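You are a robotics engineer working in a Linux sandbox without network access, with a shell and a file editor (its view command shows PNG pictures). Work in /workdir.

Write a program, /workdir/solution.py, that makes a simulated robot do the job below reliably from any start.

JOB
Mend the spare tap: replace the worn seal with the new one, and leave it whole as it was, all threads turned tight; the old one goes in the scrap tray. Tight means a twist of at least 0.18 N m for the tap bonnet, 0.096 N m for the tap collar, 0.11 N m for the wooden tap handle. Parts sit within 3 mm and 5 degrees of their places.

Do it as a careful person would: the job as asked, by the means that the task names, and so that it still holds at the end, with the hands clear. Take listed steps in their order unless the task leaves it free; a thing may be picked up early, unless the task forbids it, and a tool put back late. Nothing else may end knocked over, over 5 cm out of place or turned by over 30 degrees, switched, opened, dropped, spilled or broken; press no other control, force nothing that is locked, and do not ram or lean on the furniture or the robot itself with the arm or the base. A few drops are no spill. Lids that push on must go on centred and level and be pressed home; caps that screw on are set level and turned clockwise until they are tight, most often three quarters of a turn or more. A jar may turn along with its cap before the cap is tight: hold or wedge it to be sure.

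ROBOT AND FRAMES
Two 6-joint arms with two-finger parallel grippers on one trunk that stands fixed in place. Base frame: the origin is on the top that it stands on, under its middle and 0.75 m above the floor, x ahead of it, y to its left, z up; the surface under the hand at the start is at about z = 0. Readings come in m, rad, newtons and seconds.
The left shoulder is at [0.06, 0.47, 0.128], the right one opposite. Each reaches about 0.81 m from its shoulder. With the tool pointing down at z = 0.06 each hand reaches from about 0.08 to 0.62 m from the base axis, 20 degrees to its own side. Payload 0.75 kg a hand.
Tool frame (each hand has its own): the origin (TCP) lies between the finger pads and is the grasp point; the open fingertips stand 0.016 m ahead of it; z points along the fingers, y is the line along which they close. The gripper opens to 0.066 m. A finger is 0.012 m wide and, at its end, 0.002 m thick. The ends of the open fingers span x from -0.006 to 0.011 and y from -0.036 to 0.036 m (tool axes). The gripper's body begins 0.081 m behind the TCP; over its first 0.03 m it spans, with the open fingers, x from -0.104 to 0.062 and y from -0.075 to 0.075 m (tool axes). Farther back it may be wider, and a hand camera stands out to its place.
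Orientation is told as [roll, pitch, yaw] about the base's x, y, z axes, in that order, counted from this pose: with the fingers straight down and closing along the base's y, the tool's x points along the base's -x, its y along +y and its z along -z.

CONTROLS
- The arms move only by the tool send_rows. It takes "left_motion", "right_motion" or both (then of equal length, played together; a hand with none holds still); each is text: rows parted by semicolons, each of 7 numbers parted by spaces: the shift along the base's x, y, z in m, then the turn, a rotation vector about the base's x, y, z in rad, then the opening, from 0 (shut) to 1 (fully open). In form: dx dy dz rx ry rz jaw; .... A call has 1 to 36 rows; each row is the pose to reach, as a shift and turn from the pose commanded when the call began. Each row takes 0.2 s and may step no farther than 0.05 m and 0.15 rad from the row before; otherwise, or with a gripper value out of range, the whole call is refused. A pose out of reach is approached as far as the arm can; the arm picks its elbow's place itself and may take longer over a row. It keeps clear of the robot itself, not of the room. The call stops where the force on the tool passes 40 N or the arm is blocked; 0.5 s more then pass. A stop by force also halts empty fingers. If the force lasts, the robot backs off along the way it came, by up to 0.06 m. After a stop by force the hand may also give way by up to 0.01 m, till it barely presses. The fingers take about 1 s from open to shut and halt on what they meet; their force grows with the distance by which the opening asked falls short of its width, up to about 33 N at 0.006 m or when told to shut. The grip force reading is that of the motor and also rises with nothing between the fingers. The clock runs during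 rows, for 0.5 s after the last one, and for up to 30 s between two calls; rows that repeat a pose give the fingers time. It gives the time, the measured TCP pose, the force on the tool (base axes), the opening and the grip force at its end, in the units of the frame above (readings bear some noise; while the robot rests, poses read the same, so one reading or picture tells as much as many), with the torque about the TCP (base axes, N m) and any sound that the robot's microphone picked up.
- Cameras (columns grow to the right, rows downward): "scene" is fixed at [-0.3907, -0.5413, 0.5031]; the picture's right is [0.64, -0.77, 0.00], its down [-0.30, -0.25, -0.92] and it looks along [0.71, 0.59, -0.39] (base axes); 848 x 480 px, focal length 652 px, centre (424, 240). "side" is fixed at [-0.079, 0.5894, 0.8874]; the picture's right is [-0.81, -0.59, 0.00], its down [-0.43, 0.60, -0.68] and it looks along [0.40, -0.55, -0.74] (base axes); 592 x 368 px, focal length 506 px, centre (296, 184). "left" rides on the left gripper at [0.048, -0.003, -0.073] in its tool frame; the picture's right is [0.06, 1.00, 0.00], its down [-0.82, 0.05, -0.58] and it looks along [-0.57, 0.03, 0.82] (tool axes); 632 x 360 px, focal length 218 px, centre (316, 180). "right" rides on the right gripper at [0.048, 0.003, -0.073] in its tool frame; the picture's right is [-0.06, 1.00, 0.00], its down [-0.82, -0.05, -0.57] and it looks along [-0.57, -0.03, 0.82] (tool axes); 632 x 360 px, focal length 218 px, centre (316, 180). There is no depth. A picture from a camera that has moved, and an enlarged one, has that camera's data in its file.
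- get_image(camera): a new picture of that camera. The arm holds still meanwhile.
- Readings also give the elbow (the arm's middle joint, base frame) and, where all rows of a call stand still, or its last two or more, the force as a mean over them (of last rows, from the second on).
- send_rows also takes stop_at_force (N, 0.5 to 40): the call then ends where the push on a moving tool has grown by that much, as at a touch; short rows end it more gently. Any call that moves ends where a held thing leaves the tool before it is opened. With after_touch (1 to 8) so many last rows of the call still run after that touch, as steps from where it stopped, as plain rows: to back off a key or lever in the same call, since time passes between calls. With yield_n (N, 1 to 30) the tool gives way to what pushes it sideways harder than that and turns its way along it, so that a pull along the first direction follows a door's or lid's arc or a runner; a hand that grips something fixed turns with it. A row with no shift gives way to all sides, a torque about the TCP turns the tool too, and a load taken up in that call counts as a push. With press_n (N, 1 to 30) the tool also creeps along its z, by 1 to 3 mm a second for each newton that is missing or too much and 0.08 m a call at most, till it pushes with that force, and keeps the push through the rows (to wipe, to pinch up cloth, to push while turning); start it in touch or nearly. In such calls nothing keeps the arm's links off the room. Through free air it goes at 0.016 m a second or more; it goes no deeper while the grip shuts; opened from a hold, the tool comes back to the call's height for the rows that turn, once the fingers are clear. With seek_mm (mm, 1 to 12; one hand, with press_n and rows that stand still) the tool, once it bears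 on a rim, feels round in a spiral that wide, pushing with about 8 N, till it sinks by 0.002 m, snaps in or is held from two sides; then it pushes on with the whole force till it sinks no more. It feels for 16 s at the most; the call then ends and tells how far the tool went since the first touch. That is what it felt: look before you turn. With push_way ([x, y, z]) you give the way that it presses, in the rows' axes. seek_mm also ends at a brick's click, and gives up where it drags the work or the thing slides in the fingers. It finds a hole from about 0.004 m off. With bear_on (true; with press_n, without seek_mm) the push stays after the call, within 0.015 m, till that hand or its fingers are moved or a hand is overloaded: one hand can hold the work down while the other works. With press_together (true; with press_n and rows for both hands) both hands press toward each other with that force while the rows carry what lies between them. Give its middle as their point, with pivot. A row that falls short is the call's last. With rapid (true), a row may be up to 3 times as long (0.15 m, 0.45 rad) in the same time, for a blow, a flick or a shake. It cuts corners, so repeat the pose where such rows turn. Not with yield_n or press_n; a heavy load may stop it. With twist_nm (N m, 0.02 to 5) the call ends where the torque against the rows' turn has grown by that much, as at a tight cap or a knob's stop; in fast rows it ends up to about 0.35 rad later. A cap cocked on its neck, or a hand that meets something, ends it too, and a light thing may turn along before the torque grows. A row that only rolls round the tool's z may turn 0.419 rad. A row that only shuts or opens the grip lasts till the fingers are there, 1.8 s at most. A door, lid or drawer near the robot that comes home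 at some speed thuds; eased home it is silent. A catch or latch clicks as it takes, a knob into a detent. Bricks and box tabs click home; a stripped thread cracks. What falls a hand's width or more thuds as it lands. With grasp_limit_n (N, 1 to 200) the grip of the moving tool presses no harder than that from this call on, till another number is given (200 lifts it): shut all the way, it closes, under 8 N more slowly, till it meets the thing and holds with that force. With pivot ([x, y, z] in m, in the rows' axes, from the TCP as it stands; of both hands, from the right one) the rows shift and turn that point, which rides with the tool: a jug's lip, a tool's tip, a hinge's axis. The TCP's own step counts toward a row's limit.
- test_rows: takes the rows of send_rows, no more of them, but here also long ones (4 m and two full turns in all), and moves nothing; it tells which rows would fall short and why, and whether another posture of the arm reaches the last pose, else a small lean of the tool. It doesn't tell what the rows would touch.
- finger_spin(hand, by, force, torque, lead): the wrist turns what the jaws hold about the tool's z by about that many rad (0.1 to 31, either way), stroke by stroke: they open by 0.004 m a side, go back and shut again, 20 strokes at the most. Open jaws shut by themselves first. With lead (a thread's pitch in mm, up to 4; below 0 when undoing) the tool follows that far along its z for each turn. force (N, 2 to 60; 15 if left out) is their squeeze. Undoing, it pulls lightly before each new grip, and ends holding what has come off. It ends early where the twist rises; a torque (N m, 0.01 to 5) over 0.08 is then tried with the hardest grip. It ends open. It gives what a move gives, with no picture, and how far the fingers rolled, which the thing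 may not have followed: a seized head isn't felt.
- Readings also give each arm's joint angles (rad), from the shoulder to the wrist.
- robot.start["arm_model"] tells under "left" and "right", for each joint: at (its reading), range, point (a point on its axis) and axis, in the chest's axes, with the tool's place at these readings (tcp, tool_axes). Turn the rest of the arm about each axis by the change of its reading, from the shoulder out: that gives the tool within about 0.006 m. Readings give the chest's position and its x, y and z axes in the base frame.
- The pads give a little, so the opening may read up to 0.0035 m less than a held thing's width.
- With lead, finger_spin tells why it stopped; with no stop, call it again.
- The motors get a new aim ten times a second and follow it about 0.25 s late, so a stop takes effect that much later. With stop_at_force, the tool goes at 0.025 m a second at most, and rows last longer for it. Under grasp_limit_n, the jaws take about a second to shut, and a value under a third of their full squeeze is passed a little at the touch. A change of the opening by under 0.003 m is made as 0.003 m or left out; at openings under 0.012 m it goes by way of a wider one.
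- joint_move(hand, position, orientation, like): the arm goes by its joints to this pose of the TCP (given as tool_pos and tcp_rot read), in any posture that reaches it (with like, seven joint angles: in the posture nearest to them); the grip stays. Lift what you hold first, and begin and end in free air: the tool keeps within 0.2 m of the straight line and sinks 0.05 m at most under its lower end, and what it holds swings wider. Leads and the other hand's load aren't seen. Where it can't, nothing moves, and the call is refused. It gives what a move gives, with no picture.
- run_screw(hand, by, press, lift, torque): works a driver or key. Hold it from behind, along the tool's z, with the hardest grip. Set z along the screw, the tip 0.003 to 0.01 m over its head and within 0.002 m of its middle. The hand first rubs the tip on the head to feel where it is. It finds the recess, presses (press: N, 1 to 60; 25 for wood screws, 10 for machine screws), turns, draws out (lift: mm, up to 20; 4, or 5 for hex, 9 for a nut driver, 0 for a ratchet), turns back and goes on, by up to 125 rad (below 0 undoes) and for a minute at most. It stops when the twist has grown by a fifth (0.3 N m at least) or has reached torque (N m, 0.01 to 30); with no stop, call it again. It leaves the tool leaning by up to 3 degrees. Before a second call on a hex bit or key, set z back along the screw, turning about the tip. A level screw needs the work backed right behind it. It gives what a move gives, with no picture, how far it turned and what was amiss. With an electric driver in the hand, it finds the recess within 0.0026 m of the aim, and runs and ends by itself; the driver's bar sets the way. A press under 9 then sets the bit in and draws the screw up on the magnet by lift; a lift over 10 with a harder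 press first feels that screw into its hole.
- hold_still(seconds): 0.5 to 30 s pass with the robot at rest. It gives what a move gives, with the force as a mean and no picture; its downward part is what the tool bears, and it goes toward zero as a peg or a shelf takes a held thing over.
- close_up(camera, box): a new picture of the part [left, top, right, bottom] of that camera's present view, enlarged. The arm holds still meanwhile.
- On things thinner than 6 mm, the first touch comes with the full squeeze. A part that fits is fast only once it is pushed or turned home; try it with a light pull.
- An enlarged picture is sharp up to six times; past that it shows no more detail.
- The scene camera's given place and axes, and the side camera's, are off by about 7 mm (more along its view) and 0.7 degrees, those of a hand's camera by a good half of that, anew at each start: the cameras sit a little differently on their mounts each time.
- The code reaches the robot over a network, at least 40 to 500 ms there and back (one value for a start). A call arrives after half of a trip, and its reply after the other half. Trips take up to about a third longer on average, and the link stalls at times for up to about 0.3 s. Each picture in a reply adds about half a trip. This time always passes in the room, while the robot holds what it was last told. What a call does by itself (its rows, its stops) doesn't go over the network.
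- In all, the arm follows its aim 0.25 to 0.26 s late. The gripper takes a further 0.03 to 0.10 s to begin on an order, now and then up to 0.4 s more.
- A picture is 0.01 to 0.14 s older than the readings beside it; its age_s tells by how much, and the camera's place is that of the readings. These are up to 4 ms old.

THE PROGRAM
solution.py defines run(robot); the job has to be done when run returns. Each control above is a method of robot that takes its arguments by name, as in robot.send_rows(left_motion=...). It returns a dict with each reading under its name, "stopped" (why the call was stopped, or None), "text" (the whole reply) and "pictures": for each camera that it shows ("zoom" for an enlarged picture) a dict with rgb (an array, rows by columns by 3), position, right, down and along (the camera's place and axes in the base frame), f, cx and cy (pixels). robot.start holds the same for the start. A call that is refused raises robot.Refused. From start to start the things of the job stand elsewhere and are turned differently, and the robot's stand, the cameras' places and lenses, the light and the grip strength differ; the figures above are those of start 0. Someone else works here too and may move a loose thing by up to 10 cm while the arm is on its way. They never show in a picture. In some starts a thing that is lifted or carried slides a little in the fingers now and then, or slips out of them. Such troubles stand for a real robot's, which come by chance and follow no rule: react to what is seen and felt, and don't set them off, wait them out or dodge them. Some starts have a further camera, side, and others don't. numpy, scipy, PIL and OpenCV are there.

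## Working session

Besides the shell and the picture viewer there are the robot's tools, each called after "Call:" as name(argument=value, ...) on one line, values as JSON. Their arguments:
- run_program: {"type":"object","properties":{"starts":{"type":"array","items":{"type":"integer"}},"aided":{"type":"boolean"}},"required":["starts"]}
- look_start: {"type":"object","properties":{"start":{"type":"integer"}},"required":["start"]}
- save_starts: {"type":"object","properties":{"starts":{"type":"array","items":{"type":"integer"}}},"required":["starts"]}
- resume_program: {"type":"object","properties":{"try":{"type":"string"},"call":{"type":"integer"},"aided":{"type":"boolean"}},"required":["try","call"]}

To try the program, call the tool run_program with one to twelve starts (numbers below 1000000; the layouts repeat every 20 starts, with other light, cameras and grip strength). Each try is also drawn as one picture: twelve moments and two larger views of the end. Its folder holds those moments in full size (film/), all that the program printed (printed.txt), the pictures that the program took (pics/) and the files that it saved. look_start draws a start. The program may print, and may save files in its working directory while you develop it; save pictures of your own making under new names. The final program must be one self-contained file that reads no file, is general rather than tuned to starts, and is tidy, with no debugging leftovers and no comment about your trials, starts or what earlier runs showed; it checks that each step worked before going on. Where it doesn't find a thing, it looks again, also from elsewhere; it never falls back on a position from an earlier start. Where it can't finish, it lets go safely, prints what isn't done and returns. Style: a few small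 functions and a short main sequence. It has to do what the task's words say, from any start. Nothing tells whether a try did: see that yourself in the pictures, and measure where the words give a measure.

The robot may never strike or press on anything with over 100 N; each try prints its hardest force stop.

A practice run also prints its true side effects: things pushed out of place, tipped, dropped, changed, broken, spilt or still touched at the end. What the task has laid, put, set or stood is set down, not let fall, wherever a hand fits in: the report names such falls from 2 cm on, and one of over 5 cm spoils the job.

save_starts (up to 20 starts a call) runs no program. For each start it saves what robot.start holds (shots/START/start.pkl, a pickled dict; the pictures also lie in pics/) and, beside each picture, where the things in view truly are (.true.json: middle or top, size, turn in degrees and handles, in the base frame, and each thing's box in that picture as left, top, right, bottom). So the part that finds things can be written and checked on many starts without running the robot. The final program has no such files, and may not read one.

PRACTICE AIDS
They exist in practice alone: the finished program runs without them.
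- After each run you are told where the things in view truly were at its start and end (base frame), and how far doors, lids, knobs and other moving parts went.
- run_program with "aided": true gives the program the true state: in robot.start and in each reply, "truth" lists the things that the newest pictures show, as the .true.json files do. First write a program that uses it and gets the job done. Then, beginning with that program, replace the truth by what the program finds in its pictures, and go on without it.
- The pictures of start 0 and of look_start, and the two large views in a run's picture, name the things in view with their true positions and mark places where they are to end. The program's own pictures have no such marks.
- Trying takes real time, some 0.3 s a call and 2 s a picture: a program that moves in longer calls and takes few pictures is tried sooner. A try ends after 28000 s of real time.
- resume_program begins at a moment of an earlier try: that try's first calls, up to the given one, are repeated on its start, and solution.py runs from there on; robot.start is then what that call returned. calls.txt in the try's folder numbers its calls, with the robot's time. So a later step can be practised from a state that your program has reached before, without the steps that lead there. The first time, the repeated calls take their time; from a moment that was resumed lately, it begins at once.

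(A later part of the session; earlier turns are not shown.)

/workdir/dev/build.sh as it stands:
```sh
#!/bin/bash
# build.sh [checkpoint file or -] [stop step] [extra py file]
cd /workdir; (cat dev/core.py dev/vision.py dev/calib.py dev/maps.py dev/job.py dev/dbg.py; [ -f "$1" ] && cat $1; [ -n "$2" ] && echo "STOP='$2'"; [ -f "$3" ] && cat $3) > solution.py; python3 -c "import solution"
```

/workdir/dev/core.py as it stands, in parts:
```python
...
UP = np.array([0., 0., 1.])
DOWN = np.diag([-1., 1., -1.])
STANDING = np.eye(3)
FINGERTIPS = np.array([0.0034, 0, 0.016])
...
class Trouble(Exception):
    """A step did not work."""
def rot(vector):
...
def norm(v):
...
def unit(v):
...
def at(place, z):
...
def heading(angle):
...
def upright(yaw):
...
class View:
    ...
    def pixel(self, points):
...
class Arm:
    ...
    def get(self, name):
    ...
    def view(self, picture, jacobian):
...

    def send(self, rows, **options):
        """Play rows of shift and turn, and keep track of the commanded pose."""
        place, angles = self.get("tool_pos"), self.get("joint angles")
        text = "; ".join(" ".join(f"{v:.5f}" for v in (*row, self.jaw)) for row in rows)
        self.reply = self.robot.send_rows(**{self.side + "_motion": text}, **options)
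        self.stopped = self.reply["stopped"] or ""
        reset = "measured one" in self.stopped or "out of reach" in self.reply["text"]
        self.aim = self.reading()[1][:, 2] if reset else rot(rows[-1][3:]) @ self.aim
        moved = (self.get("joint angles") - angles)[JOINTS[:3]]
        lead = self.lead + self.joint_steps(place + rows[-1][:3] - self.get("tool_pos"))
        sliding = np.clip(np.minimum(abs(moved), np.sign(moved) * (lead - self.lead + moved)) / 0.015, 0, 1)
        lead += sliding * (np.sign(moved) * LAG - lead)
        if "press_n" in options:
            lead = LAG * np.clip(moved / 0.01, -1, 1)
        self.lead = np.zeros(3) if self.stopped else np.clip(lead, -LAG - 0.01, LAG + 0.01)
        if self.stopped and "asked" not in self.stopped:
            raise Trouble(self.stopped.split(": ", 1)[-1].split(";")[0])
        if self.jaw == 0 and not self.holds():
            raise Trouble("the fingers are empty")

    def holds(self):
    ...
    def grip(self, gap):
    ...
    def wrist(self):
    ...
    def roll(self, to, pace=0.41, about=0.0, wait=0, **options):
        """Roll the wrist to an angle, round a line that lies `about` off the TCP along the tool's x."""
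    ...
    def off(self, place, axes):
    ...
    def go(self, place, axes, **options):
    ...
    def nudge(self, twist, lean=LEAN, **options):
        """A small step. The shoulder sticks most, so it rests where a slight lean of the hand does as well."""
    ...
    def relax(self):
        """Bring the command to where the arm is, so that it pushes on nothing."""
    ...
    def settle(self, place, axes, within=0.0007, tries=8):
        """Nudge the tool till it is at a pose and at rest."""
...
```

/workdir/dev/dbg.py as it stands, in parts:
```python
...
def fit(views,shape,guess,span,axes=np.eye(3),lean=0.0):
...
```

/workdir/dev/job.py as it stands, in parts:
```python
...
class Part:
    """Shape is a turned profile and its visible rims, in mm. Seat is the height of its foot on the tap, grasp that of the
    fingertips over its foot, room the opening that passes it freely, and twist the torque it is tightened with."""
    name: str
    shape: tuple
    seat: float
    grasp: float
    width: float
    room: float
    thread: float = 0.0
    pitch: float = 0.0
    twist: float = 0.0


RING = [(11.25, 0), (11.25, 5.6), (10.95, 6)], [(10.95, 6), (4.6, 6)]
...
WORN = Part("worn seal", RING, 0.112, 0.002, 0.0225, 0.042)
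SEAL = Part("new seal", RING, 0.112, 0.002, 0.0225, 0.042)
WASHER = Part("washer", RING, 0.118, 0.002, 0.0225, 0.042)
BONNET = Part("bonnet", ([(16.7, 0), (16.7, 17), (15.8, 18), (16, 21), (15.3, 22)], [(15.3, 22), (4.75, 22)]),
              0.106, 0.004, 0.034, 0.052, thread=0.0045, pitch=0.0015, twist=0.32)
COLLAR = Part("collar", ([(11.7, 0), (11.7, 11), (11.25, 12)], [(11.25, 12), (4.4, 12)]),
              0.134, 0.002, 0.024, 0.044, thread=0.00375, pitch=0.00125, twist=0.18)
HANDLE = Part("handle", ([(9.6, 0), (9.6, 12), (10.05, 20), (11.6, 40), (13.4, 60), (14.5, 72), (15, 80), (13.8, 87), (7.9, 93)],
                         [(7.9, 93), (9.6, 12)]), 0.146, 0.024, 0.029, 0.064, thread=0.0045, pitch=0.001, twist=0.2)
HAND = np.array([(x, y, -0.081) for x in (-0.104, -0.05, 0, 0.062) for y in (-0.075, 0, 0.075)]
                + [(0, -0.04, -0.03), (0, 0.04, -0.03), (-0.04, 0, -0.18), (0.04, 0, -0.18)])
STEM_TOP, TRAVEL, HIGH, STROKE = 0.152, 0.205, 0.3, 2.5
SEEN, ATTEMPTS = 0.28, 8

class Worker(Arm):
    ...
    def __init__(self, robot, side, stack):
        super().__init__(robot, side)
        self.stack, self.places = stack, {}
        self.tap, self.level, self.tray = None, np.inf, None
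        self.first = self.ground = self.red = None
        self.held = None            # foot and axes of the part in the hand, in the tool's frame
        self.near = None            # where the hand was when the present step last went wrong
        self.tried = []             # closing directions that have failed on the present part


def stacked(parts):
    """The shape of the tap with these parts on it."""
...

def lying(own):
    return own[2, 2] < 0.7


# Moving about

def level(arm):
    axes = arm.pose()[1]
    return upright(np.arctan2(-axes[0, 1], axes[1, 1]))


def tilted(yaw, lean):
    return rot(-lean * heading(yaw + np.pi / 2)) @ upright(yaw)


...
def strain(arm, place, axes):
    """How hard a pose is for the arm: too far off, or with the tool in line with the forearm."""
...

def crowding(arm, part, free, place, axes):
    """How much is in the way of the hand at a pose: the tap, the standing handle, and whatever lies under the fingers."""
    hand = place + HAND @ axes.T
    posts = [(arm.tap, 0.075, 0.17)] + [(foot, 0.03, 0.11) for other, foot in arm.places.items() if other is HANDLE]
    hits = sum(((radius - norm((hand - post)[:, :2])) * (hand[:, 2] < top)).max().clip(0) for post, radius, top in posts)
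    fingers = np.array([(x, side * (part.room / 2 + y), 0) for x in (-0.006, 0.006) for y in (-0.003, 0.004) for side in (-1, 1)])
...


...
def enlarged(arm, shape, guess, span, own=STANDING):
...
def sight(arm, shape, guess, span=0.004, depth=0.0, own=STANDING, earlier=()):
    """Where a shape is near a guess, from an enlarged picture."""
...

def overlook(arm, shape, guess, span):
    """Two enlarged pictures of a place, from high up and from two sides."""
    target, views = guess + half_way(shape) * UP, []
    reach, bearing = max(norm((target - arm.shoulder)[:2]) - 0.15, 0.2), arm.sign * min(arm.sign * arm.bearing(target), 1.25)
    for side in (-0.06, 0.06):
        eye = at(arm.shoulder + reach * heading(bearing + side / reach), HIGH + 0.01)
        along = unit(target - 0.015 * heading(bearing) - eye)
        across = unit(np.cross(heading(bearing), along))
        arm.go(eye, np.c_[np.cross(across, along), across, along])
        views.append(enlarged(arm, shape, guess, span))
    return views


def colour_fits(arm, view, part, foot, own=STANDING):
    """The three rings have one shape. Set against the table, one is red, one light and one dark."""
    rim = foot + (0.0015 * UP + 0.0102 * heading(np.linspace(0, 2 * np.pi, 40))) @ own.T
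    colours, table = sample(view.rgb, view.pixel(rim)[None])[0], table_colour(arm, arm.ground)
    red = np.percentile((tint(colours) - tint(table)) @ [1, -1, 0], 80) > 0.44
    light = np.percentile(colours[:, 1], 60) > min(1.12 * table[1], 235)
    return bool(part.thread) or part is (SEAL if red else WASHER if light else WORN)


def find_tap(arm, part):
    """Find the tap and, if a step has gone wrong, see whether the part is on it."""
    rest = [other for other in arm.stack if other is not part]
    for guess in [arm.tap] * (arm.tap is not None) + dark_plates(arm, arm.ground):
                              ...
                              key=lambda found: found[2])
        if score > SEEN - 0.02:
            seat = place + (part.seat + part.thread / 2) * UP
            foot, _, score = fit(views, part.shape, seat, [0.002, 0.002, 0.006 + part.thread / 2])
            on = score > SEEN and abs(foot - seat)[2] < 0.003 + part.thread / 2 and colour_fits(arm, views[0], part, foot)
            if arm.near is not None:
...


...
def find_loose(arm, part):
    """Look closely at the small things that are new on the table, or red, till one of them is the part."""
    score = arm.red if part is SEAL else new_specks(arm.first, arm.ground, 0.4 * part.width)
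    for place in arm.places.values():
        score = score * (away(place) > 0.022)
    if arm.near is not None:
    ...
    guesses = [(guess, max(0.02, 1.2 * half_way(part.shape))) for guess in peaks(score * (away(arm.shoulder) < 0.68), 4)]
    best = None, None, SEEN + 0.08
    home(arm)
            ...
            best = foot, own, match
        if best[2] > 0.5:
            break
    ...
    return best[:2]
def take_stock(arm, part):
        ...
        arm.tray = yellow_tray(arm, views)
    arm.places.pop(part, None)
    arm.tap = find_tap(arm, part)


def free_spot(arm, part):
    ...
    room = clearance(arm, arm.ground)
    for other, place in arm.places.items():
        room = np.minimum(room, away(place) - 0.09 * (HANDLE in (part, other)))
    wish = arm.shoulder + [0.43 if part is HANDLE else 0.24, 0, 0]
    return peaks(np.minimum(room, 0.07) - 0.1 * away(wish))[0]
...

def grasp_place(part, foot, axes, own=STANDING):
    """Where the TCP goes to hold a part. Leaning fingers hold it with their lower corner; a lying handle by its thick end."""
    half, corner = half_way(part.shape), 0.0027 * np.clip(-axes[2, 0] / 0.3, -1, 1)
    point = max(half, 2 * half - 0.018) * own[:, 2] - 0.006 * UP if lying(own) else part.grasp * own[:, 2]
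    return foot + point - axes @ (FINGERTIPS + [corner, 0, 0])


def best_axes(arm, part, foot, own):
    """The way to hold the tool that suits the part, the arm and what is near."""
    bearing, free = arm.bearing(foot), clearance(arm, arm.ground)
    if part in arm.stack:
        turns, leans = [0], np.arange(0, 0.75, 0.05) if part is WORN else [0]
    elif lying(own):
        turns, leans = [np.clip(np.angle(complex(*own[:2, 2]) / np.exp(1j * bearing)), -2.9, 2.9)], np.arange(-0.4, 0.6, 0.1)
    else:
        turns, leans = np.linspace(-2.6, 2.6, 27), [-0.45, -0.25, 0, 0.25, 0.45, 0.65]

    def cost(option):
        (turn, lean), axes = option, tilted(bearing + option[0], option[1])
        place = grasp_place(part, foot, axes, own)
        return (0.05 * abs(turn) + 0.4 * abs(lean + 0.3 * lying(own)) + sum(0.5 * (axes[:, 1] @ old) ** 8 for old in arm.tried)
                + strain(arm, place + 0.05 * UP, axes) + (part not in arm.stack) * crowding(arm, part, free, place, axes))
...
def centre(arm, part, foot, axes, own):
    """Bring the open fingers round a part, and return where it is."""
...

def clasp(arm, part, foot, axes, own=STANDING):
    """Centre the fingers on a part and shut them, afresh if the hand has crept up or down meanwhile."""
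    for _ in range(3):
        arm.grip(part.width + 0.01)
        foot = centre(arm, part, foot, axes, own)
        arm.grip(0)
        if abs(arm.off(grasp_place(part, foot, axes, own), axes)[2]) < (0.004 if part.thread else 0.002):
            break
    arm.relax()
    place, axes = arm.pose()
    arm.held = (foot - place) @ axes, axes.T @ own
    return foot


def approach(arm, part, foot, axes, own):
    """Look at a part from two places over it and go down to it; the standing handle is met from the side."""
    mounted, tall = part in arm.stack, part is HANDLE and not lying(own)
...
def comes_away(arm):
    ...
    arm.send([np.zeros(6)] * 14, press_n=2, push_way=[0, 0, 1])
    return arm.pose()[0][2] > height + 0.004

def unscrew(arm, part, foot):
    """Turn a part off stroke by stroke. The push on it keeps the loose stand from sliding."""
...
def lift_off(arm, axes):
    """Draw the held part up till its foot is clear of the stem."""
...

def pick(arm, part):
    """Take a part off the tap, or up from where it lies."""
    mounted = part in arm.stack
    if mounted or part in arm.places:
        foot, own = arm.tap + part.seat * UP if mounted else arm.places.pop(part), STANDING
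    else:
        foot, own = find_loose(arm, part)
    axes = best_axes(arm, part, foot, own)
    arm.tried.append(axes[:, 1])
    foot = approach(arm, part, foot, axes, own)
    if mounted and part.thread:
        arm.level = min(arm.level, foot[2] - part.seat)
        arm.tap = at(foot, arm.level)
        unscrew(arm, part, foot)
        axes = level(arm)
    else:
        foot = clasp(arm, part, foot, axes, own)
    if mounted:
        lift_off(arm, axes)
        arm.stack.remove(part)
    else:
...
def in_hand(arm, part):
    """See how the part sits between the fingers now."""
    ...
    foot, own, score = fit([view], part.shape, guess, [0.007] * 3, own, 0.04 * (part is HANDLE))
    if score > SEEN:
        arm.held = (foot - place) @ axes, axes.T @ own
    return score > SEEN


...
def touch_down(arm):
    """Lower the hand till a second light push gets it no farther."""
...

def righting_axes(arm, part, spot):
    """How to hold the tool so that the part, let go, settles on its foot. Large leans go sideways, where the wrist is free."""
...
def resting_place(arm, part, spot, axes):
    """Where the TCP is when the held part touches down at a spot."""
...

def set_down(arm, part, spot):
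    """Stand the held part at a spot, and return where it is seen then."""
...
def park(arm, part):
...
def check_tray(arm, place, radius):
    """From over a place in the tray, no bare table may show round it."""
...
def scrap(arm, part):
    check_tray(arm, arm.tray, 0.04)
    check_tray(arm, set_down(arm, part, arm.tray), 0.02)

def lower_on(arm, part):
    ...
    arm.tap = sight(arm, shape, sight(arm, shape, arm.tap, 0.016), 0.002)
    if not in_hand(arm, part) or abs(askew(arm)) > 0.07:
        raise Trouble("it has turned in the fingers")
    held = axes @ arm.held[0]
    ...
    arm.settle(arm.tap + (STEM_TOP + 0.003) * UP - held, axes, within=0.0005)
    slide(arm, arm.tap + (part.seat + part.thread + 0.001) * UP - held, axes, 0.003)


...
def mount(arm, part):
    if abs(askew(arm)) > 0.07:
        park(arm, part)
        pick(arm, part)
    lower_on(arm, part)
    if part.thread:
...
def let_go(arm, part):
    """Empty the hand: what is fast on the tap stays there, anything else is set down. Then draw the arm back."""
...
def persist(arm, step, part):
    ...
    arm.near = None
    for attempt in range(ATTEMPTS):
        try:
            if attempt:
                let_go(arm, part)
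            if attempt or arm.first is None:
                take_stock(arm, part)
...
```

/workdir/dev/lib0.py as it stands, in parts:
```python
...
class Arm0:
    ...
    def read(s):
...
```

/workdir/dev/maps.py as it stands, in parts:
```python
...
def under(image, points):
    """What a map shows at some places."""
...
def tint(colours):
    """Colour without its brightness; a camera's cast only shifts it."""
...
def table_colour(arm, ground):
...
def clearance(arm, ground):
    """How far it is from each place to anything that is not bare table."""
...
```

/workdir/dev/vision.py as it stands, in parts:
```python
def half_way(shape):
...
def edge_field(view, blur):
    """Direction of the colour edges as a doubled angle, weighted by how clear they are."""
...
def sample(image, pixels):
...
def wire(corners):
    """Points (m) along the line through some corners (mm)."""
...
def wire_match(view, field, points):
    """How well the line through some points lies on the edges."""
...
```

```bash
cd /workdir; python3 - <<'E'
import re
s=open('dev/job.py').read()
def sub(a,b,n=1):
    global s
    assert s.count(a)==n,(s.count(a),a)
    s=s.replace(a,b)
def func(name,new):
    global s
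    m=re.search(r'^def %s\(.*?(?=^\n\n|\Z)'%name,s,re.S|re.M)
    assert m,name
    s=s[:m.start()]+new.lstrip('\n')+s[m.end():]

sub('''    fingertips over its foot, room the opening that passes it freely, and twist the torque it is tightened with."""''',
'''    fingertips over its foot, room the opening that passes it freely, twist the torque it is tightened with, and bore the
    radius of a rim that only its underside has."""''')
sub('''    twist: float = 0.0
''','''    twist: float = 0.0
    bore: float = 0.0
''')
sub('SEAL = Part("new seal", RING, 0.112, 0.002,','SEAL = Part("new seal", RING, 0.112, 0.0015,')
sub('WASHER = Part("washer", RING, 0.118, 0.002,','WASHER = Part("washer", RING, 0.118, 0.001,')
sub('pitch=0.0015, twist=0.32)','pitch=0.0015, twist=0.32, bore=0.012)')
sub('pitch=0.00125, twist=0.18)','pitch=0.00125, twist=0.18, bore=0.0054)')
a=s.index('HAND = np.array'); b=s.index('STEM_TOP, TRAVEL')
s=s[:a]+'''# Edges of the tap's body and of the plate that carries it; x points from the stem to that plate.
STAND = wire([(61, -40, 11), (61, -23, 100), (45, -12, 85), (-30, -11, 85), (-42, -6, 52), (-42, 6, 52), (-30, 11, 85), (45, 12, 85),
              (50, 23, 100), (50, 40, 11), (50, -40, 11), (50, -23, 100), (50, -12, 110), (50, 12, 110), (61, 23, 100), (61, 40, 11)])
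# Boxes round the shut hand, open to the rear: least and greatest x, greatest y and z in the tool's frame.
HAND = np.array([(-8, 14, 6, 16), (-17, 22, 14, -8), (-25, 30, 21, -28), (0, 62, 12, -45), (-35, 30, 76, -76), (-116, 0, 23, -104)]) / 1000
'''+s[b:]
sub('SEEN, ATTEMPTS = 0.28, 8','SEEN, FOUND, ATTEMPTS = 0.2, 0.28, 10')
sub('''        self.stack, self.places = stack, {}
        self.tap, self.level, self.tray = None, np.inf, None
''','''        self.stack = stack
        self.places = {}            # foot and axes of each part that has been set down
        self.tap = self.facing = self.tray = None
        self.level = np.inf         # height of the table under the tap
''')
func('lying','''
def lying(own):
    return abs(own[2, 2]) < 0.7


def on_side(yaw):
    return rot(yaw * UP) @ rot([0, np.pi / 2, 0])


def rest_on(part, place, own):
    """The foot of a part that rests with its middle over a place."""
    half = half_way(part.shape)
    return place + (part.width / 2 if lying(own) else half) * UP - half * own[:, 2]
''')
func('travel','''
def drawn_back(place, axes):
    """Where a leaning hand gets to when it backs out along its fingers."""
    return place - np.clip(TRAVEL - place[2], 0, 0.12) * axes[:, 2] * (axes[2, 2] > -0.99)


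def route(arm, place, axes):
    """Poses that back out, rise, swing round close to the shoulder, and reach out and in again."""
    (now, turned), height = arm.pose(), max(place[2], TRAVEL)
    start, end = drawn_back(now, turned), drawn_back(place, axes)
    poses = [(start, turned), (at(start, max(start[2], TRAVEL)), turned)]
    if abs(arm.bearing(now) - arm.bearing(place)) > 0.3 or norm(arm.off(place, axes)[3:]) > 1:
        poses += [(at(arm.shoulder + 0.25 * heading(angle), height), upright(angle)) for angle in map(arm.bearing, (now, place))]
    return poses + [(at(end, height), axes), (end, axes), (place, axes)]


def travel(arm, place, axes):
    for k, pose in enumerate(route(arm, place, axes)):
        if k == 2 and abs(arm.wrist()) > 1 and arm.pose()[1][2, 2] < -0.99:
            arm.roll(0)
        if norm(arm.off(*pose)) > 0.015:
            arm.go(*pose)
''')
func('slide','''
def slide(arm, place, axes, step=0.004, way=UP):
    """Go along a straight way in short corrected steps."""
    for _ in range(40):
        twist = arm.off(place, axes)
        far = twist[:3] @ way
        blocked = np.sign(far) * arm.get("force") @ way < -18
        if abs(far) < (0.003 if blocked else 0.001):
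            return
        if blocked:
            break
        twist[:3] += (np.clip(far, -step, step) - far) * way
        arm.nudge(twist, lean=0)
    raise Trouble("something is in the way")
''')
func('crowding','''
def obstacles(arm):
    """Points at most 0.01 m inside the tap and the parts that have been set down."""
    points = [arm.tap + STAND @ arm.facing.T, arm.tap + wire([(0, 0, 70), (0, 0, 148)])]
    for part, (foot, own) in arm.places.items():
        points.append(np.linspace(foot, foot + 2 * half_way(part.shape) * own[:, 2], 6))
    return np.concatenate(points)


def crowding(points, part, place, axes):
    """A cost that grows as the hand, coming in along its fingers to a pose, gets near some points."""
    (x, y, z), (back, front, side, ahead) = ((points - place) @ axes).T[..., None], HAND.T
    gap = np.max([back - x, x - front, abs(y) - side - part.room / 2 * (ahead > -0.04), z - ahead], 0).min() - 0.01
    return 100 * max(0.012 - gap, 0)


def cheapest(arm, options):
    """Of some options (cost, tool axes, places to go to), the axes and places of the cheapest that the arm can follow."""
    options = sorted(options, key=lambda option: option[0])
    for cost, axes, places in options[:150]:
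        if cost < 4 and arm.reaches(route(arm, places[0], axes) + [(place, axes) for place in places[1:]]):
            return axes, places
    raise Trouble("the hand cannot get there")
''')
func('overlook','''
def overlook(arm, shape, guess, span):
    """Two enlarged pictures of a place, from high up and from two sides. After a failure the sides change."""
    target, views = guess + half_way(shape) * UP, []
    reach, bearing = max(norm((target - arm.shoulder)[:2]) - 0.15, 0.2), arm.sign * min(arm.sign * arm.bearing(target), 1.25)
    for side in np.array([-0.06, 0.06]) + arm.sign * (0, 0, -0.12, 0.1)[arm.attempt % 4]:
        eye = at(arm.shoulder + reach * heading(bearing + side / max(reach, 0.3)), HIGH + 0.01)
        along = unit(target - 0.015 * heading(bearing) - eye)
        across = unit(np.cross(heading(bearing), along))
        arm.go(eye, np.c_[np.cross(across, along), across, along])
        views.append(enlarged(arm, shape, guess, span))
    return views
''')
sub('''        self.tried = []  ''','''        self.attempt = 0
        self.tried = []  ''')
func('colour_fits','''
def colour_fits(arm, view, part, foot, own=STANDING):
    """Set against the table, the collar and handle are brownish; of the rings, one is red, one light and one dark."""
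    rim = 0.0102 * heading(np.linspace(0, 2 * np.pi, 40)) @ own.T + foot + (half_way(part.shape) - 0.0015) * own[:, 2]
    colours, table = sample(view.rgb, view.pixel(rim)[None])[0], table_colour(arm, arm.ground)
    red, brown = np.percentile((tint(colours) - tint(table)) @ [[1, 1], [-1, 0], [0, -1]], 80, axis=0)
    light = np.percentile(colours[:, 1], 60) > min(1.12 * table[1], 235)
    if part.thread:
        return (brown > 0.55) == (part is not BONNET)
    return part is (SEAL if red > 0.44 else WASHER if light else WORN)
''')
sub('if score > SEEN - 0.02:','if score > FOUND - 0.02:')
sub('on = score > SEEN and abs(foot - seat)[2]','on = score > FOUND and abs(foot - seat)[2]')
func('stance','''
def upside_down(views, part, foot):
    """Whether the upper end of a standing part shows the rim of its underside."""
    rim = foot + 2 * half_way(part.shape) * UP + part.bore * heading(np.linspace(0, 2 * np.pi, 60))
    return part.bore and np.mean([wire_match(view, edge_field(view, 0.9), rim) for view in views]) > 0.52


def stance(views, part, guess, span):
    """Foot, axes and score of a part near a place on the table: standing, on its head or on its side."""
    foot, own, score = fit(views, part.shape, guess + 0.012 * UP, [span, span, 0.016])
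    if upside_down(views, part, foot):
        return foot + 2 * half_way(part.shape) * UP, DOWN, max(score, 0.6)
    if score > 0.6:
        return foot, own, score
    sides = [on_side(yaw) for yaw in np.linspace(0, 2 * np.pi, 24, endpoint=False)]
    fits = [fit(views, part.shape, rest_on(part, guess + 0.005 * UP, side), [span, span, 0.009], side, 0.1) for side in sides]
    place, side, _ = max(fits, key=lambda pose: pose[2])
    place, side, match = fit(views, part.shape, place, [0.002] * 3, side, 0.1)
    return (place, side, match - 0.1) if match - 0.1 > score else (foot, own, score)
''')
sub('''    for place in arm.places.values():
        score =''','''    for place, _ in arm.places.values():
        score =''')
sub('best = None, None, SEEN + 0.08','best = None, None, FOUND + 0.08')
sub('if best[2] > 0.5:','if best[2] > 0.55:')
sub('''    arm.places.pop(part, None)
    arm.tap = find_tap(arm, part)
''','''    if part in arm.places:
        arm.near = arm.places.pop(part)[0]
    arm.tap = find_tap(arm, part)
    fields = [edge_field(view, 1.1) for view in views]
    arm.facing = max((rot(yaw * UP) for yaw in np.arange(0, 2 * np.pi, 0.05)),
                     key=lambda own: sum(wire_match(*seen, arm.tap + STAND @ own.T) for seen in zip(views, fields)))
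''')
sub('''    for other, place in arm.places.items():
        room''','''    for other, (place, _) in arm.places.items():
        room''')
sub('[0.43 if part is HANDLE else 0.24, 0, 0]','[0.44 if part is HANDLE else 0.28, 0, 0]')
func('grasp_place','''
def grasp_place(part, foot, axes, own=STANDING):
    """Where the TCP goes to hold a part. Leaning fingers hold it with their lower corner; a lying handle by its thick end."""
    half, corner = half_way(part.shape), 0.0027 * np.clip(-axes[2, 0] / 0.3, -1, 1)
    along, height = (max(half, 2 * half - 0.018), -0.006) if lying(own) else (half, part.grasp - half)
    return foot + along * own[:, 2] + height * UP - axes @ (FINGERTIPS + [corner, 0, 0])


def askew(own):
    """The lean of the tool that would stand a part upright, given its axes in the tool's frame."""
    return np.arctan2(-own[0, 2], -own[2, 2])


def stations(arm, part, foot, axes, own, side):
    """Two places to look at a part from, and the one to grasp it at. The standing handle is met from the side."""
    place = grasp_place(part, foot, axes, own)
    if part is HANDLE and not lying(own):
        return place + 0.05 * at(axes[:, 0], 0) + 0.085 * UP, place + 0.05 * at(axes[:, 0], 0) + 0.03 * UP, place
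    back = (STEM_TOP + 0.014 - part.seat) * UP if part in arm.stack else -0.04 * axes[:, 2]
    return place + back + 0.015 * unit(back) + 0.045 * side * axes[:, 1], place + back, place
''')
func('best_axes','''
def grasps(arm, part, foot, own):
    """The ways to take a part, with costs for what is hard for the arm, near to other things or tried before."""
    bearing, free, points = arm.bearing(foot), clearance(arm, arm.ground), obstacles(arm)
    turns, leans = np.linspace(-2.8, 2.8, 29), [-0.6, -0.4, -0.2, 0, 0.2, 0.4, 0.55, 0.7]
    if part in arm.stack:
        turns, leans = [0], np.arange(0, 0.75, 0.05) if part is WORN else [0]
    elif lying(own):
        turns = np.angle(complex(*own[:2, 2]) * np.array([1, -1]) / np.exp(1j * bearing)).clip(-2.85, 2.85)
    tips = FINGERTIPS + [(x, side * (part.room / 2 + y), 0) for x in (-0.006, 0.006) for y in (-0.003, 0.004) for side in (-1, 1)]
    for turn, lean, side in itertools.product(turns, leans, (1, -1)):
        axes = tilted(bearing + turn, lean)
        places = stations(arm, part, foot, axes, own, side)
        cost = 0.05 * abs(turn) + 0.5 * abs(askew(axes.T @ own)) + strain(arm, places[2] + 0.05 * UP, axes)
        cost += sum(0.25 * ((side * axes[:, 1] @ old + 1) / 2) ** 6 + 0.25 * (axes[:, 1] @ old) ** 8 for old in arm.tried)
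        if part not in arm.stack:
            cost += max(crowding(points, part, place, axes) for place in (places[0], places[2], places[2] + 0.012 * UP))
            cost += (under(free, places[2] + tips @ axes.T) == 0).mean() + 0.1 * (under(free, places[2][None] - 0.1 * axes.T) == 0).mean()
        yield cost, axes, places
''')
func('clasp','''
def clasp(arm, part, foot, axes, own=STANDING):
    """Centre the fingers on a part and shut them; afresh if the hand has crept up or down, or only nips a ring's edge."""
    for _ in range(3):
        arm.grip(part.width + 0.01)
        foot = centre(arm, part, foot, axes, own)
        arm.grip(0)
        if not part.thread and arm.get("finger_gap") < part.width - 0.003:
            foot = foot - 0.0015 * UP
        elif abs(arm.off(grasp_place(part, foot, axes, own), axes)[2]) < (0.004 if part.thread else 0.002):
            break
    arm.relax()
    place, axes = arm.pose()
    arm.held = (foot - place) @ axes, axes.T @ own
    return foot
''')
func('approach','''
def approach(arm, part, foot, own):
    """Choose how to take a part, look at it from two places and bring the fingers round it."""
    mounted = part in arm.stack
    axes, places = cheapest(arm, grasps(arm, part, foot, own))
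    _, hover, grasp = places - foot
    arm.tried.append(axes[:, 1] * np.copysign(1, (places[0] - places[1]) @ axes[:, 1] + 1e-6))
    arm.grip(part.room)
    travel(arm, places[0], axes)
    if mounted:
        foot = sight(arm, stacked(arm.stack), arm.tap, 0.028, 0.008) + part.seat * UP
    foot = sight(arm, part.shape, foot, 0.003 if mounted else 0.014, 0.006, own)
    aside = enlarged(arm, part.shape, foot, 0.004, own)
    arm.go(foot + hover, axes)
    foot = sight(arm, part.shape, foot, 0.005, 0.005, own, [aside])
    if part is HANDLE and not lying(own):
        hover = at(hover, grasp[2])
    arm.settle(foot + hover, axes, within=0.002)
    if mounted or part is HANDLE and not lying(own):
        arm.go(foot + grasp, axes, pace=0.015)
    else:
        slide(arm, foot + grasp - 0.002 * axes[:, 2], axes, 0.007, axes[:, 2])
    return foot, axes
''')
sub('> height + 0.004','> height + 0.0015')
func('pick','''
def pick(arm, part):
    """Take a part off the tap, or up from where it lies."""
    mounted = part in arm.stack
    foot, own = (arm.tap + part.seat * UP, STANDING) if mounted else arm.places.pop(part, None) or find_loose(arm, part)
    foot, axes = approach(arm, part, foot, own)
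    if mounted and part.thread:
        arm.level = min(arm.level, foot[2] - part.seat)
        arm.tap = at(foot, arm.level)
        unscrew(arm, part, foot)
        axes = level(arm)
    else:
        foot = clasp(arm, part, foot, axes, own)
    if mounted:
        lift_off(arm, axes)
        arm.stack.remove(part)
    else:
        slide(arm, grasp_place(part, foot, axes, own) + 0.012 * UP, axes)
    arm.tried.clear()
''')
sub('''    if score > SEEN:
        arm.held = (foot - place) @ axes, axes.T @ own
    return score > SEEN
''','''    if score > FOUND:
        arm.held = (foot - place) @ axes, axes.T @ own
    return score > FOUND
''')
m=re.search(r'^def askew\(arm\).*?\n\n\n',s,re.S|re.M); s=s[:m.start()]+s[m.end():]
func('righting_axes','''
def righting_lean(arm, part):
    """The lean of the tool at which the held part, let go, settles on its foot; or else on its side, as a first half turn."""
    tilt, slack = askew(arm.held[1]), max(np.arctan2(part.width / 2, half_way(part.shape)) - 0.5, 0)
    lean = tilt - np.clip(tilt, -slack, slack)
    if part is HANDLE or -0.65 < lean < 0.85:
        return lean, True
    return np.clip(tilt - np.sign(tilt) * np.pi / 2, -0.6, 0.8), False
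''')
func('set_down','''
def landings(arm, part, spot):
    """The ways to set the held part down at a spot, with their costs."""
    points = obstacles(arm)
    for turn in np.linspace(-2.8, 2.8, 29):
        axes = tilted(arm.bearing(spot) + turn, righting_lean(arm, part)[0])
        place = resting_place(arm, part, spot, axes)
        yield 0.05 * abs(turn) + strain(arm, place, axes) + crowding(points, part, place, axes), axes, [place + 0.04 * UP, place]


def set_down(arm, part, spot):
    """Set the held part down at a spot, and return its foot and axes as they are seen then."""
    axes, places = cheapest(arm, landings(arm, part, spot))
    travel(arm, places[0], axes)
    in_hand(arm, part)
    lean, stands = righting_lean(arm, part)
    axes = tilted(yaw_of(axes), lean)
    arm.settle(resting_place(arm, part, spot, axes) + 0.012 * UP, axes, within=0.002)
    touch_down(arm)
    place, axes = arm.pose()
    if (place - resting_place(arm, part, spot, axes))[2] > 0.009:
        raise Trouble("something lies where it was to go")
    arm.grip(part.width + 0.014)
    arm.grip(part.room)
    length = axes @ arm.held[1][:, 2]
    own = STANDING if stands else on_side(np.arctan2(length[1], length[0]))
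    middle = at(place + axes @ arm.held[0] + half_way(part.shape) * length, spot[2])
    return sight(arm, part.shape, rest_on(part, middle, own), 0.014, 0.007, own), own
''')
func('level','''
def yaw_of(axes):
    return np.arctan2(-axes[0, 1], axes[1, 1])


def level(arm):
    return upright(yaw_of(arm.pose()[1]))
''')
sub('check_tray(arm, set_down(arm, part, arm.tray), 0.02)','check_tray(arm, set_down(arm, part, arm.tray)[0], 0.02)')
sub('abs(askew(arm)) > 0.07:\n        raise','abs(askew(arm.held[1])) > 0.07:\n        raise')
sub('''    slide(arm, arm.tap + (part.seat + part.thread + 0.001) * UP - held, axes, 0.003)
''','''    end = arm.tap + (part.seat + part.thread + 0.001) * UP - held
    try:
        slide(arm, end, axes, 0.003)
    except Trouble:
        if not arm.holds():
            raise
        arm.send([np.zeros(6)] * 2, press_n=5, seek_mm=2)
        slide(arm, at(arm.pose()[0], end[2]), axes, 0.003)
''')
sub('''    if abs(askew(arm)) > 0.07:
        park(arm, part)
        pick(arm, part)
''','''    for _ in range(3):
        if abs(askew(arm.held[1])) > 0.07:
            park(arm, part)
            pick(arm, part)
''')
sub('''    for attempt in range(ATTEMPTS):
        try:
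            if attempt:
                let_go(arm, part)
            if attempt or arm.first is None:''','''    for arm.attempt in range(ATTEMPTS):
        try:
            if arm.attempt:
                let_go(arm, part)
            if arm.attempt or arm.first is None:''')
open('dev/job.py','w').write(s)

s=open('dev/core.py').read()
sub('''    def send(self, rows, **options):
        """Play rows of shift and turn, and keep track of the commanded pose."""
        place, angles = self.get("tool_pos"), self.get("joint angles")
        text = "; ".join(" ".join(f"{v:.5f}" for v in (*row, self.jaw)) for row in rows)
        self.reply = self.robot.send_rows(**{self.side + "_motion": text}, **options)
''','''    def motion(self, rows):
        return {self.side + "_motion": "; ".join(" ".join(f"{v:.5f}" for v in (*row, self.jaw)) for row in rows)}

    def reaches(self, poses):
        return "fall short" not in self.robot.test_rows(**self.motion([self.off(*pose) for pose in poses]))["text"]

    def send(self, rows, **options):
        """Play rows of shift and turn, and keep track of the commanded pose."""
        place, angles = self.get("tool_pos"), self.get("joint angles")
        self.reply = self.robot.send_rows(**self.motion(rows), **options)
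''')
sub('''if self.stopped and "asked" not in self.stopped:''','''if self.stopped and "asked" not in self.stopped and "seek_mm" not in options:''')
open('dev/core.py','w').write(s)
E
dev/build.sh
```

```text
(no output)
```

```bash
cd /workdir; ls; ls dev; wc -l dev/*.py; cat dev/build.sh
```

```text
dev
mont.py
pics
runs
shots
solution.py
start0
tools_starts.py
ba.py
ba2.py
ba3.py
build.sh
c.py
calib.py
core.py
dbg.py
emb.sh
exp.py
job.py
lg.sh
lib0.py
maps.py
moves.py
off.py
old
res.py
steps
sv.py
vision.py
  108 dev/ba.py
   33 dev/ba2.py
   44 dev/ba3.py
    7 dev/c.py
   82 dev/calib.py
  241 dev/core.py
  108 dev/dbg.py
   28 dev/exp.py
  646 dev/job.py
   23 dev/lib0.py
   89 dev/maps.py
   15 dev/moves.py
   62 dev/off.py
    8 dev/res.py
    9 dev/sv.py
   85 dev/vision.py
 1588 total
#!/bin/bash
# build.sh [checkpoint file or -] [stop step] [extra py file]
cd /workdir; (cat dev/core.py dev/vision.py dev/calib.py dev/maps.py dev/job.py dev/dbg.py; [ -f "$1" ] && cat $1; [ -n "$2" ] && echo "STOP='$2'"; [ -f "$3" ] && cat $3) > solution.py; python3 -c "import solution"
```

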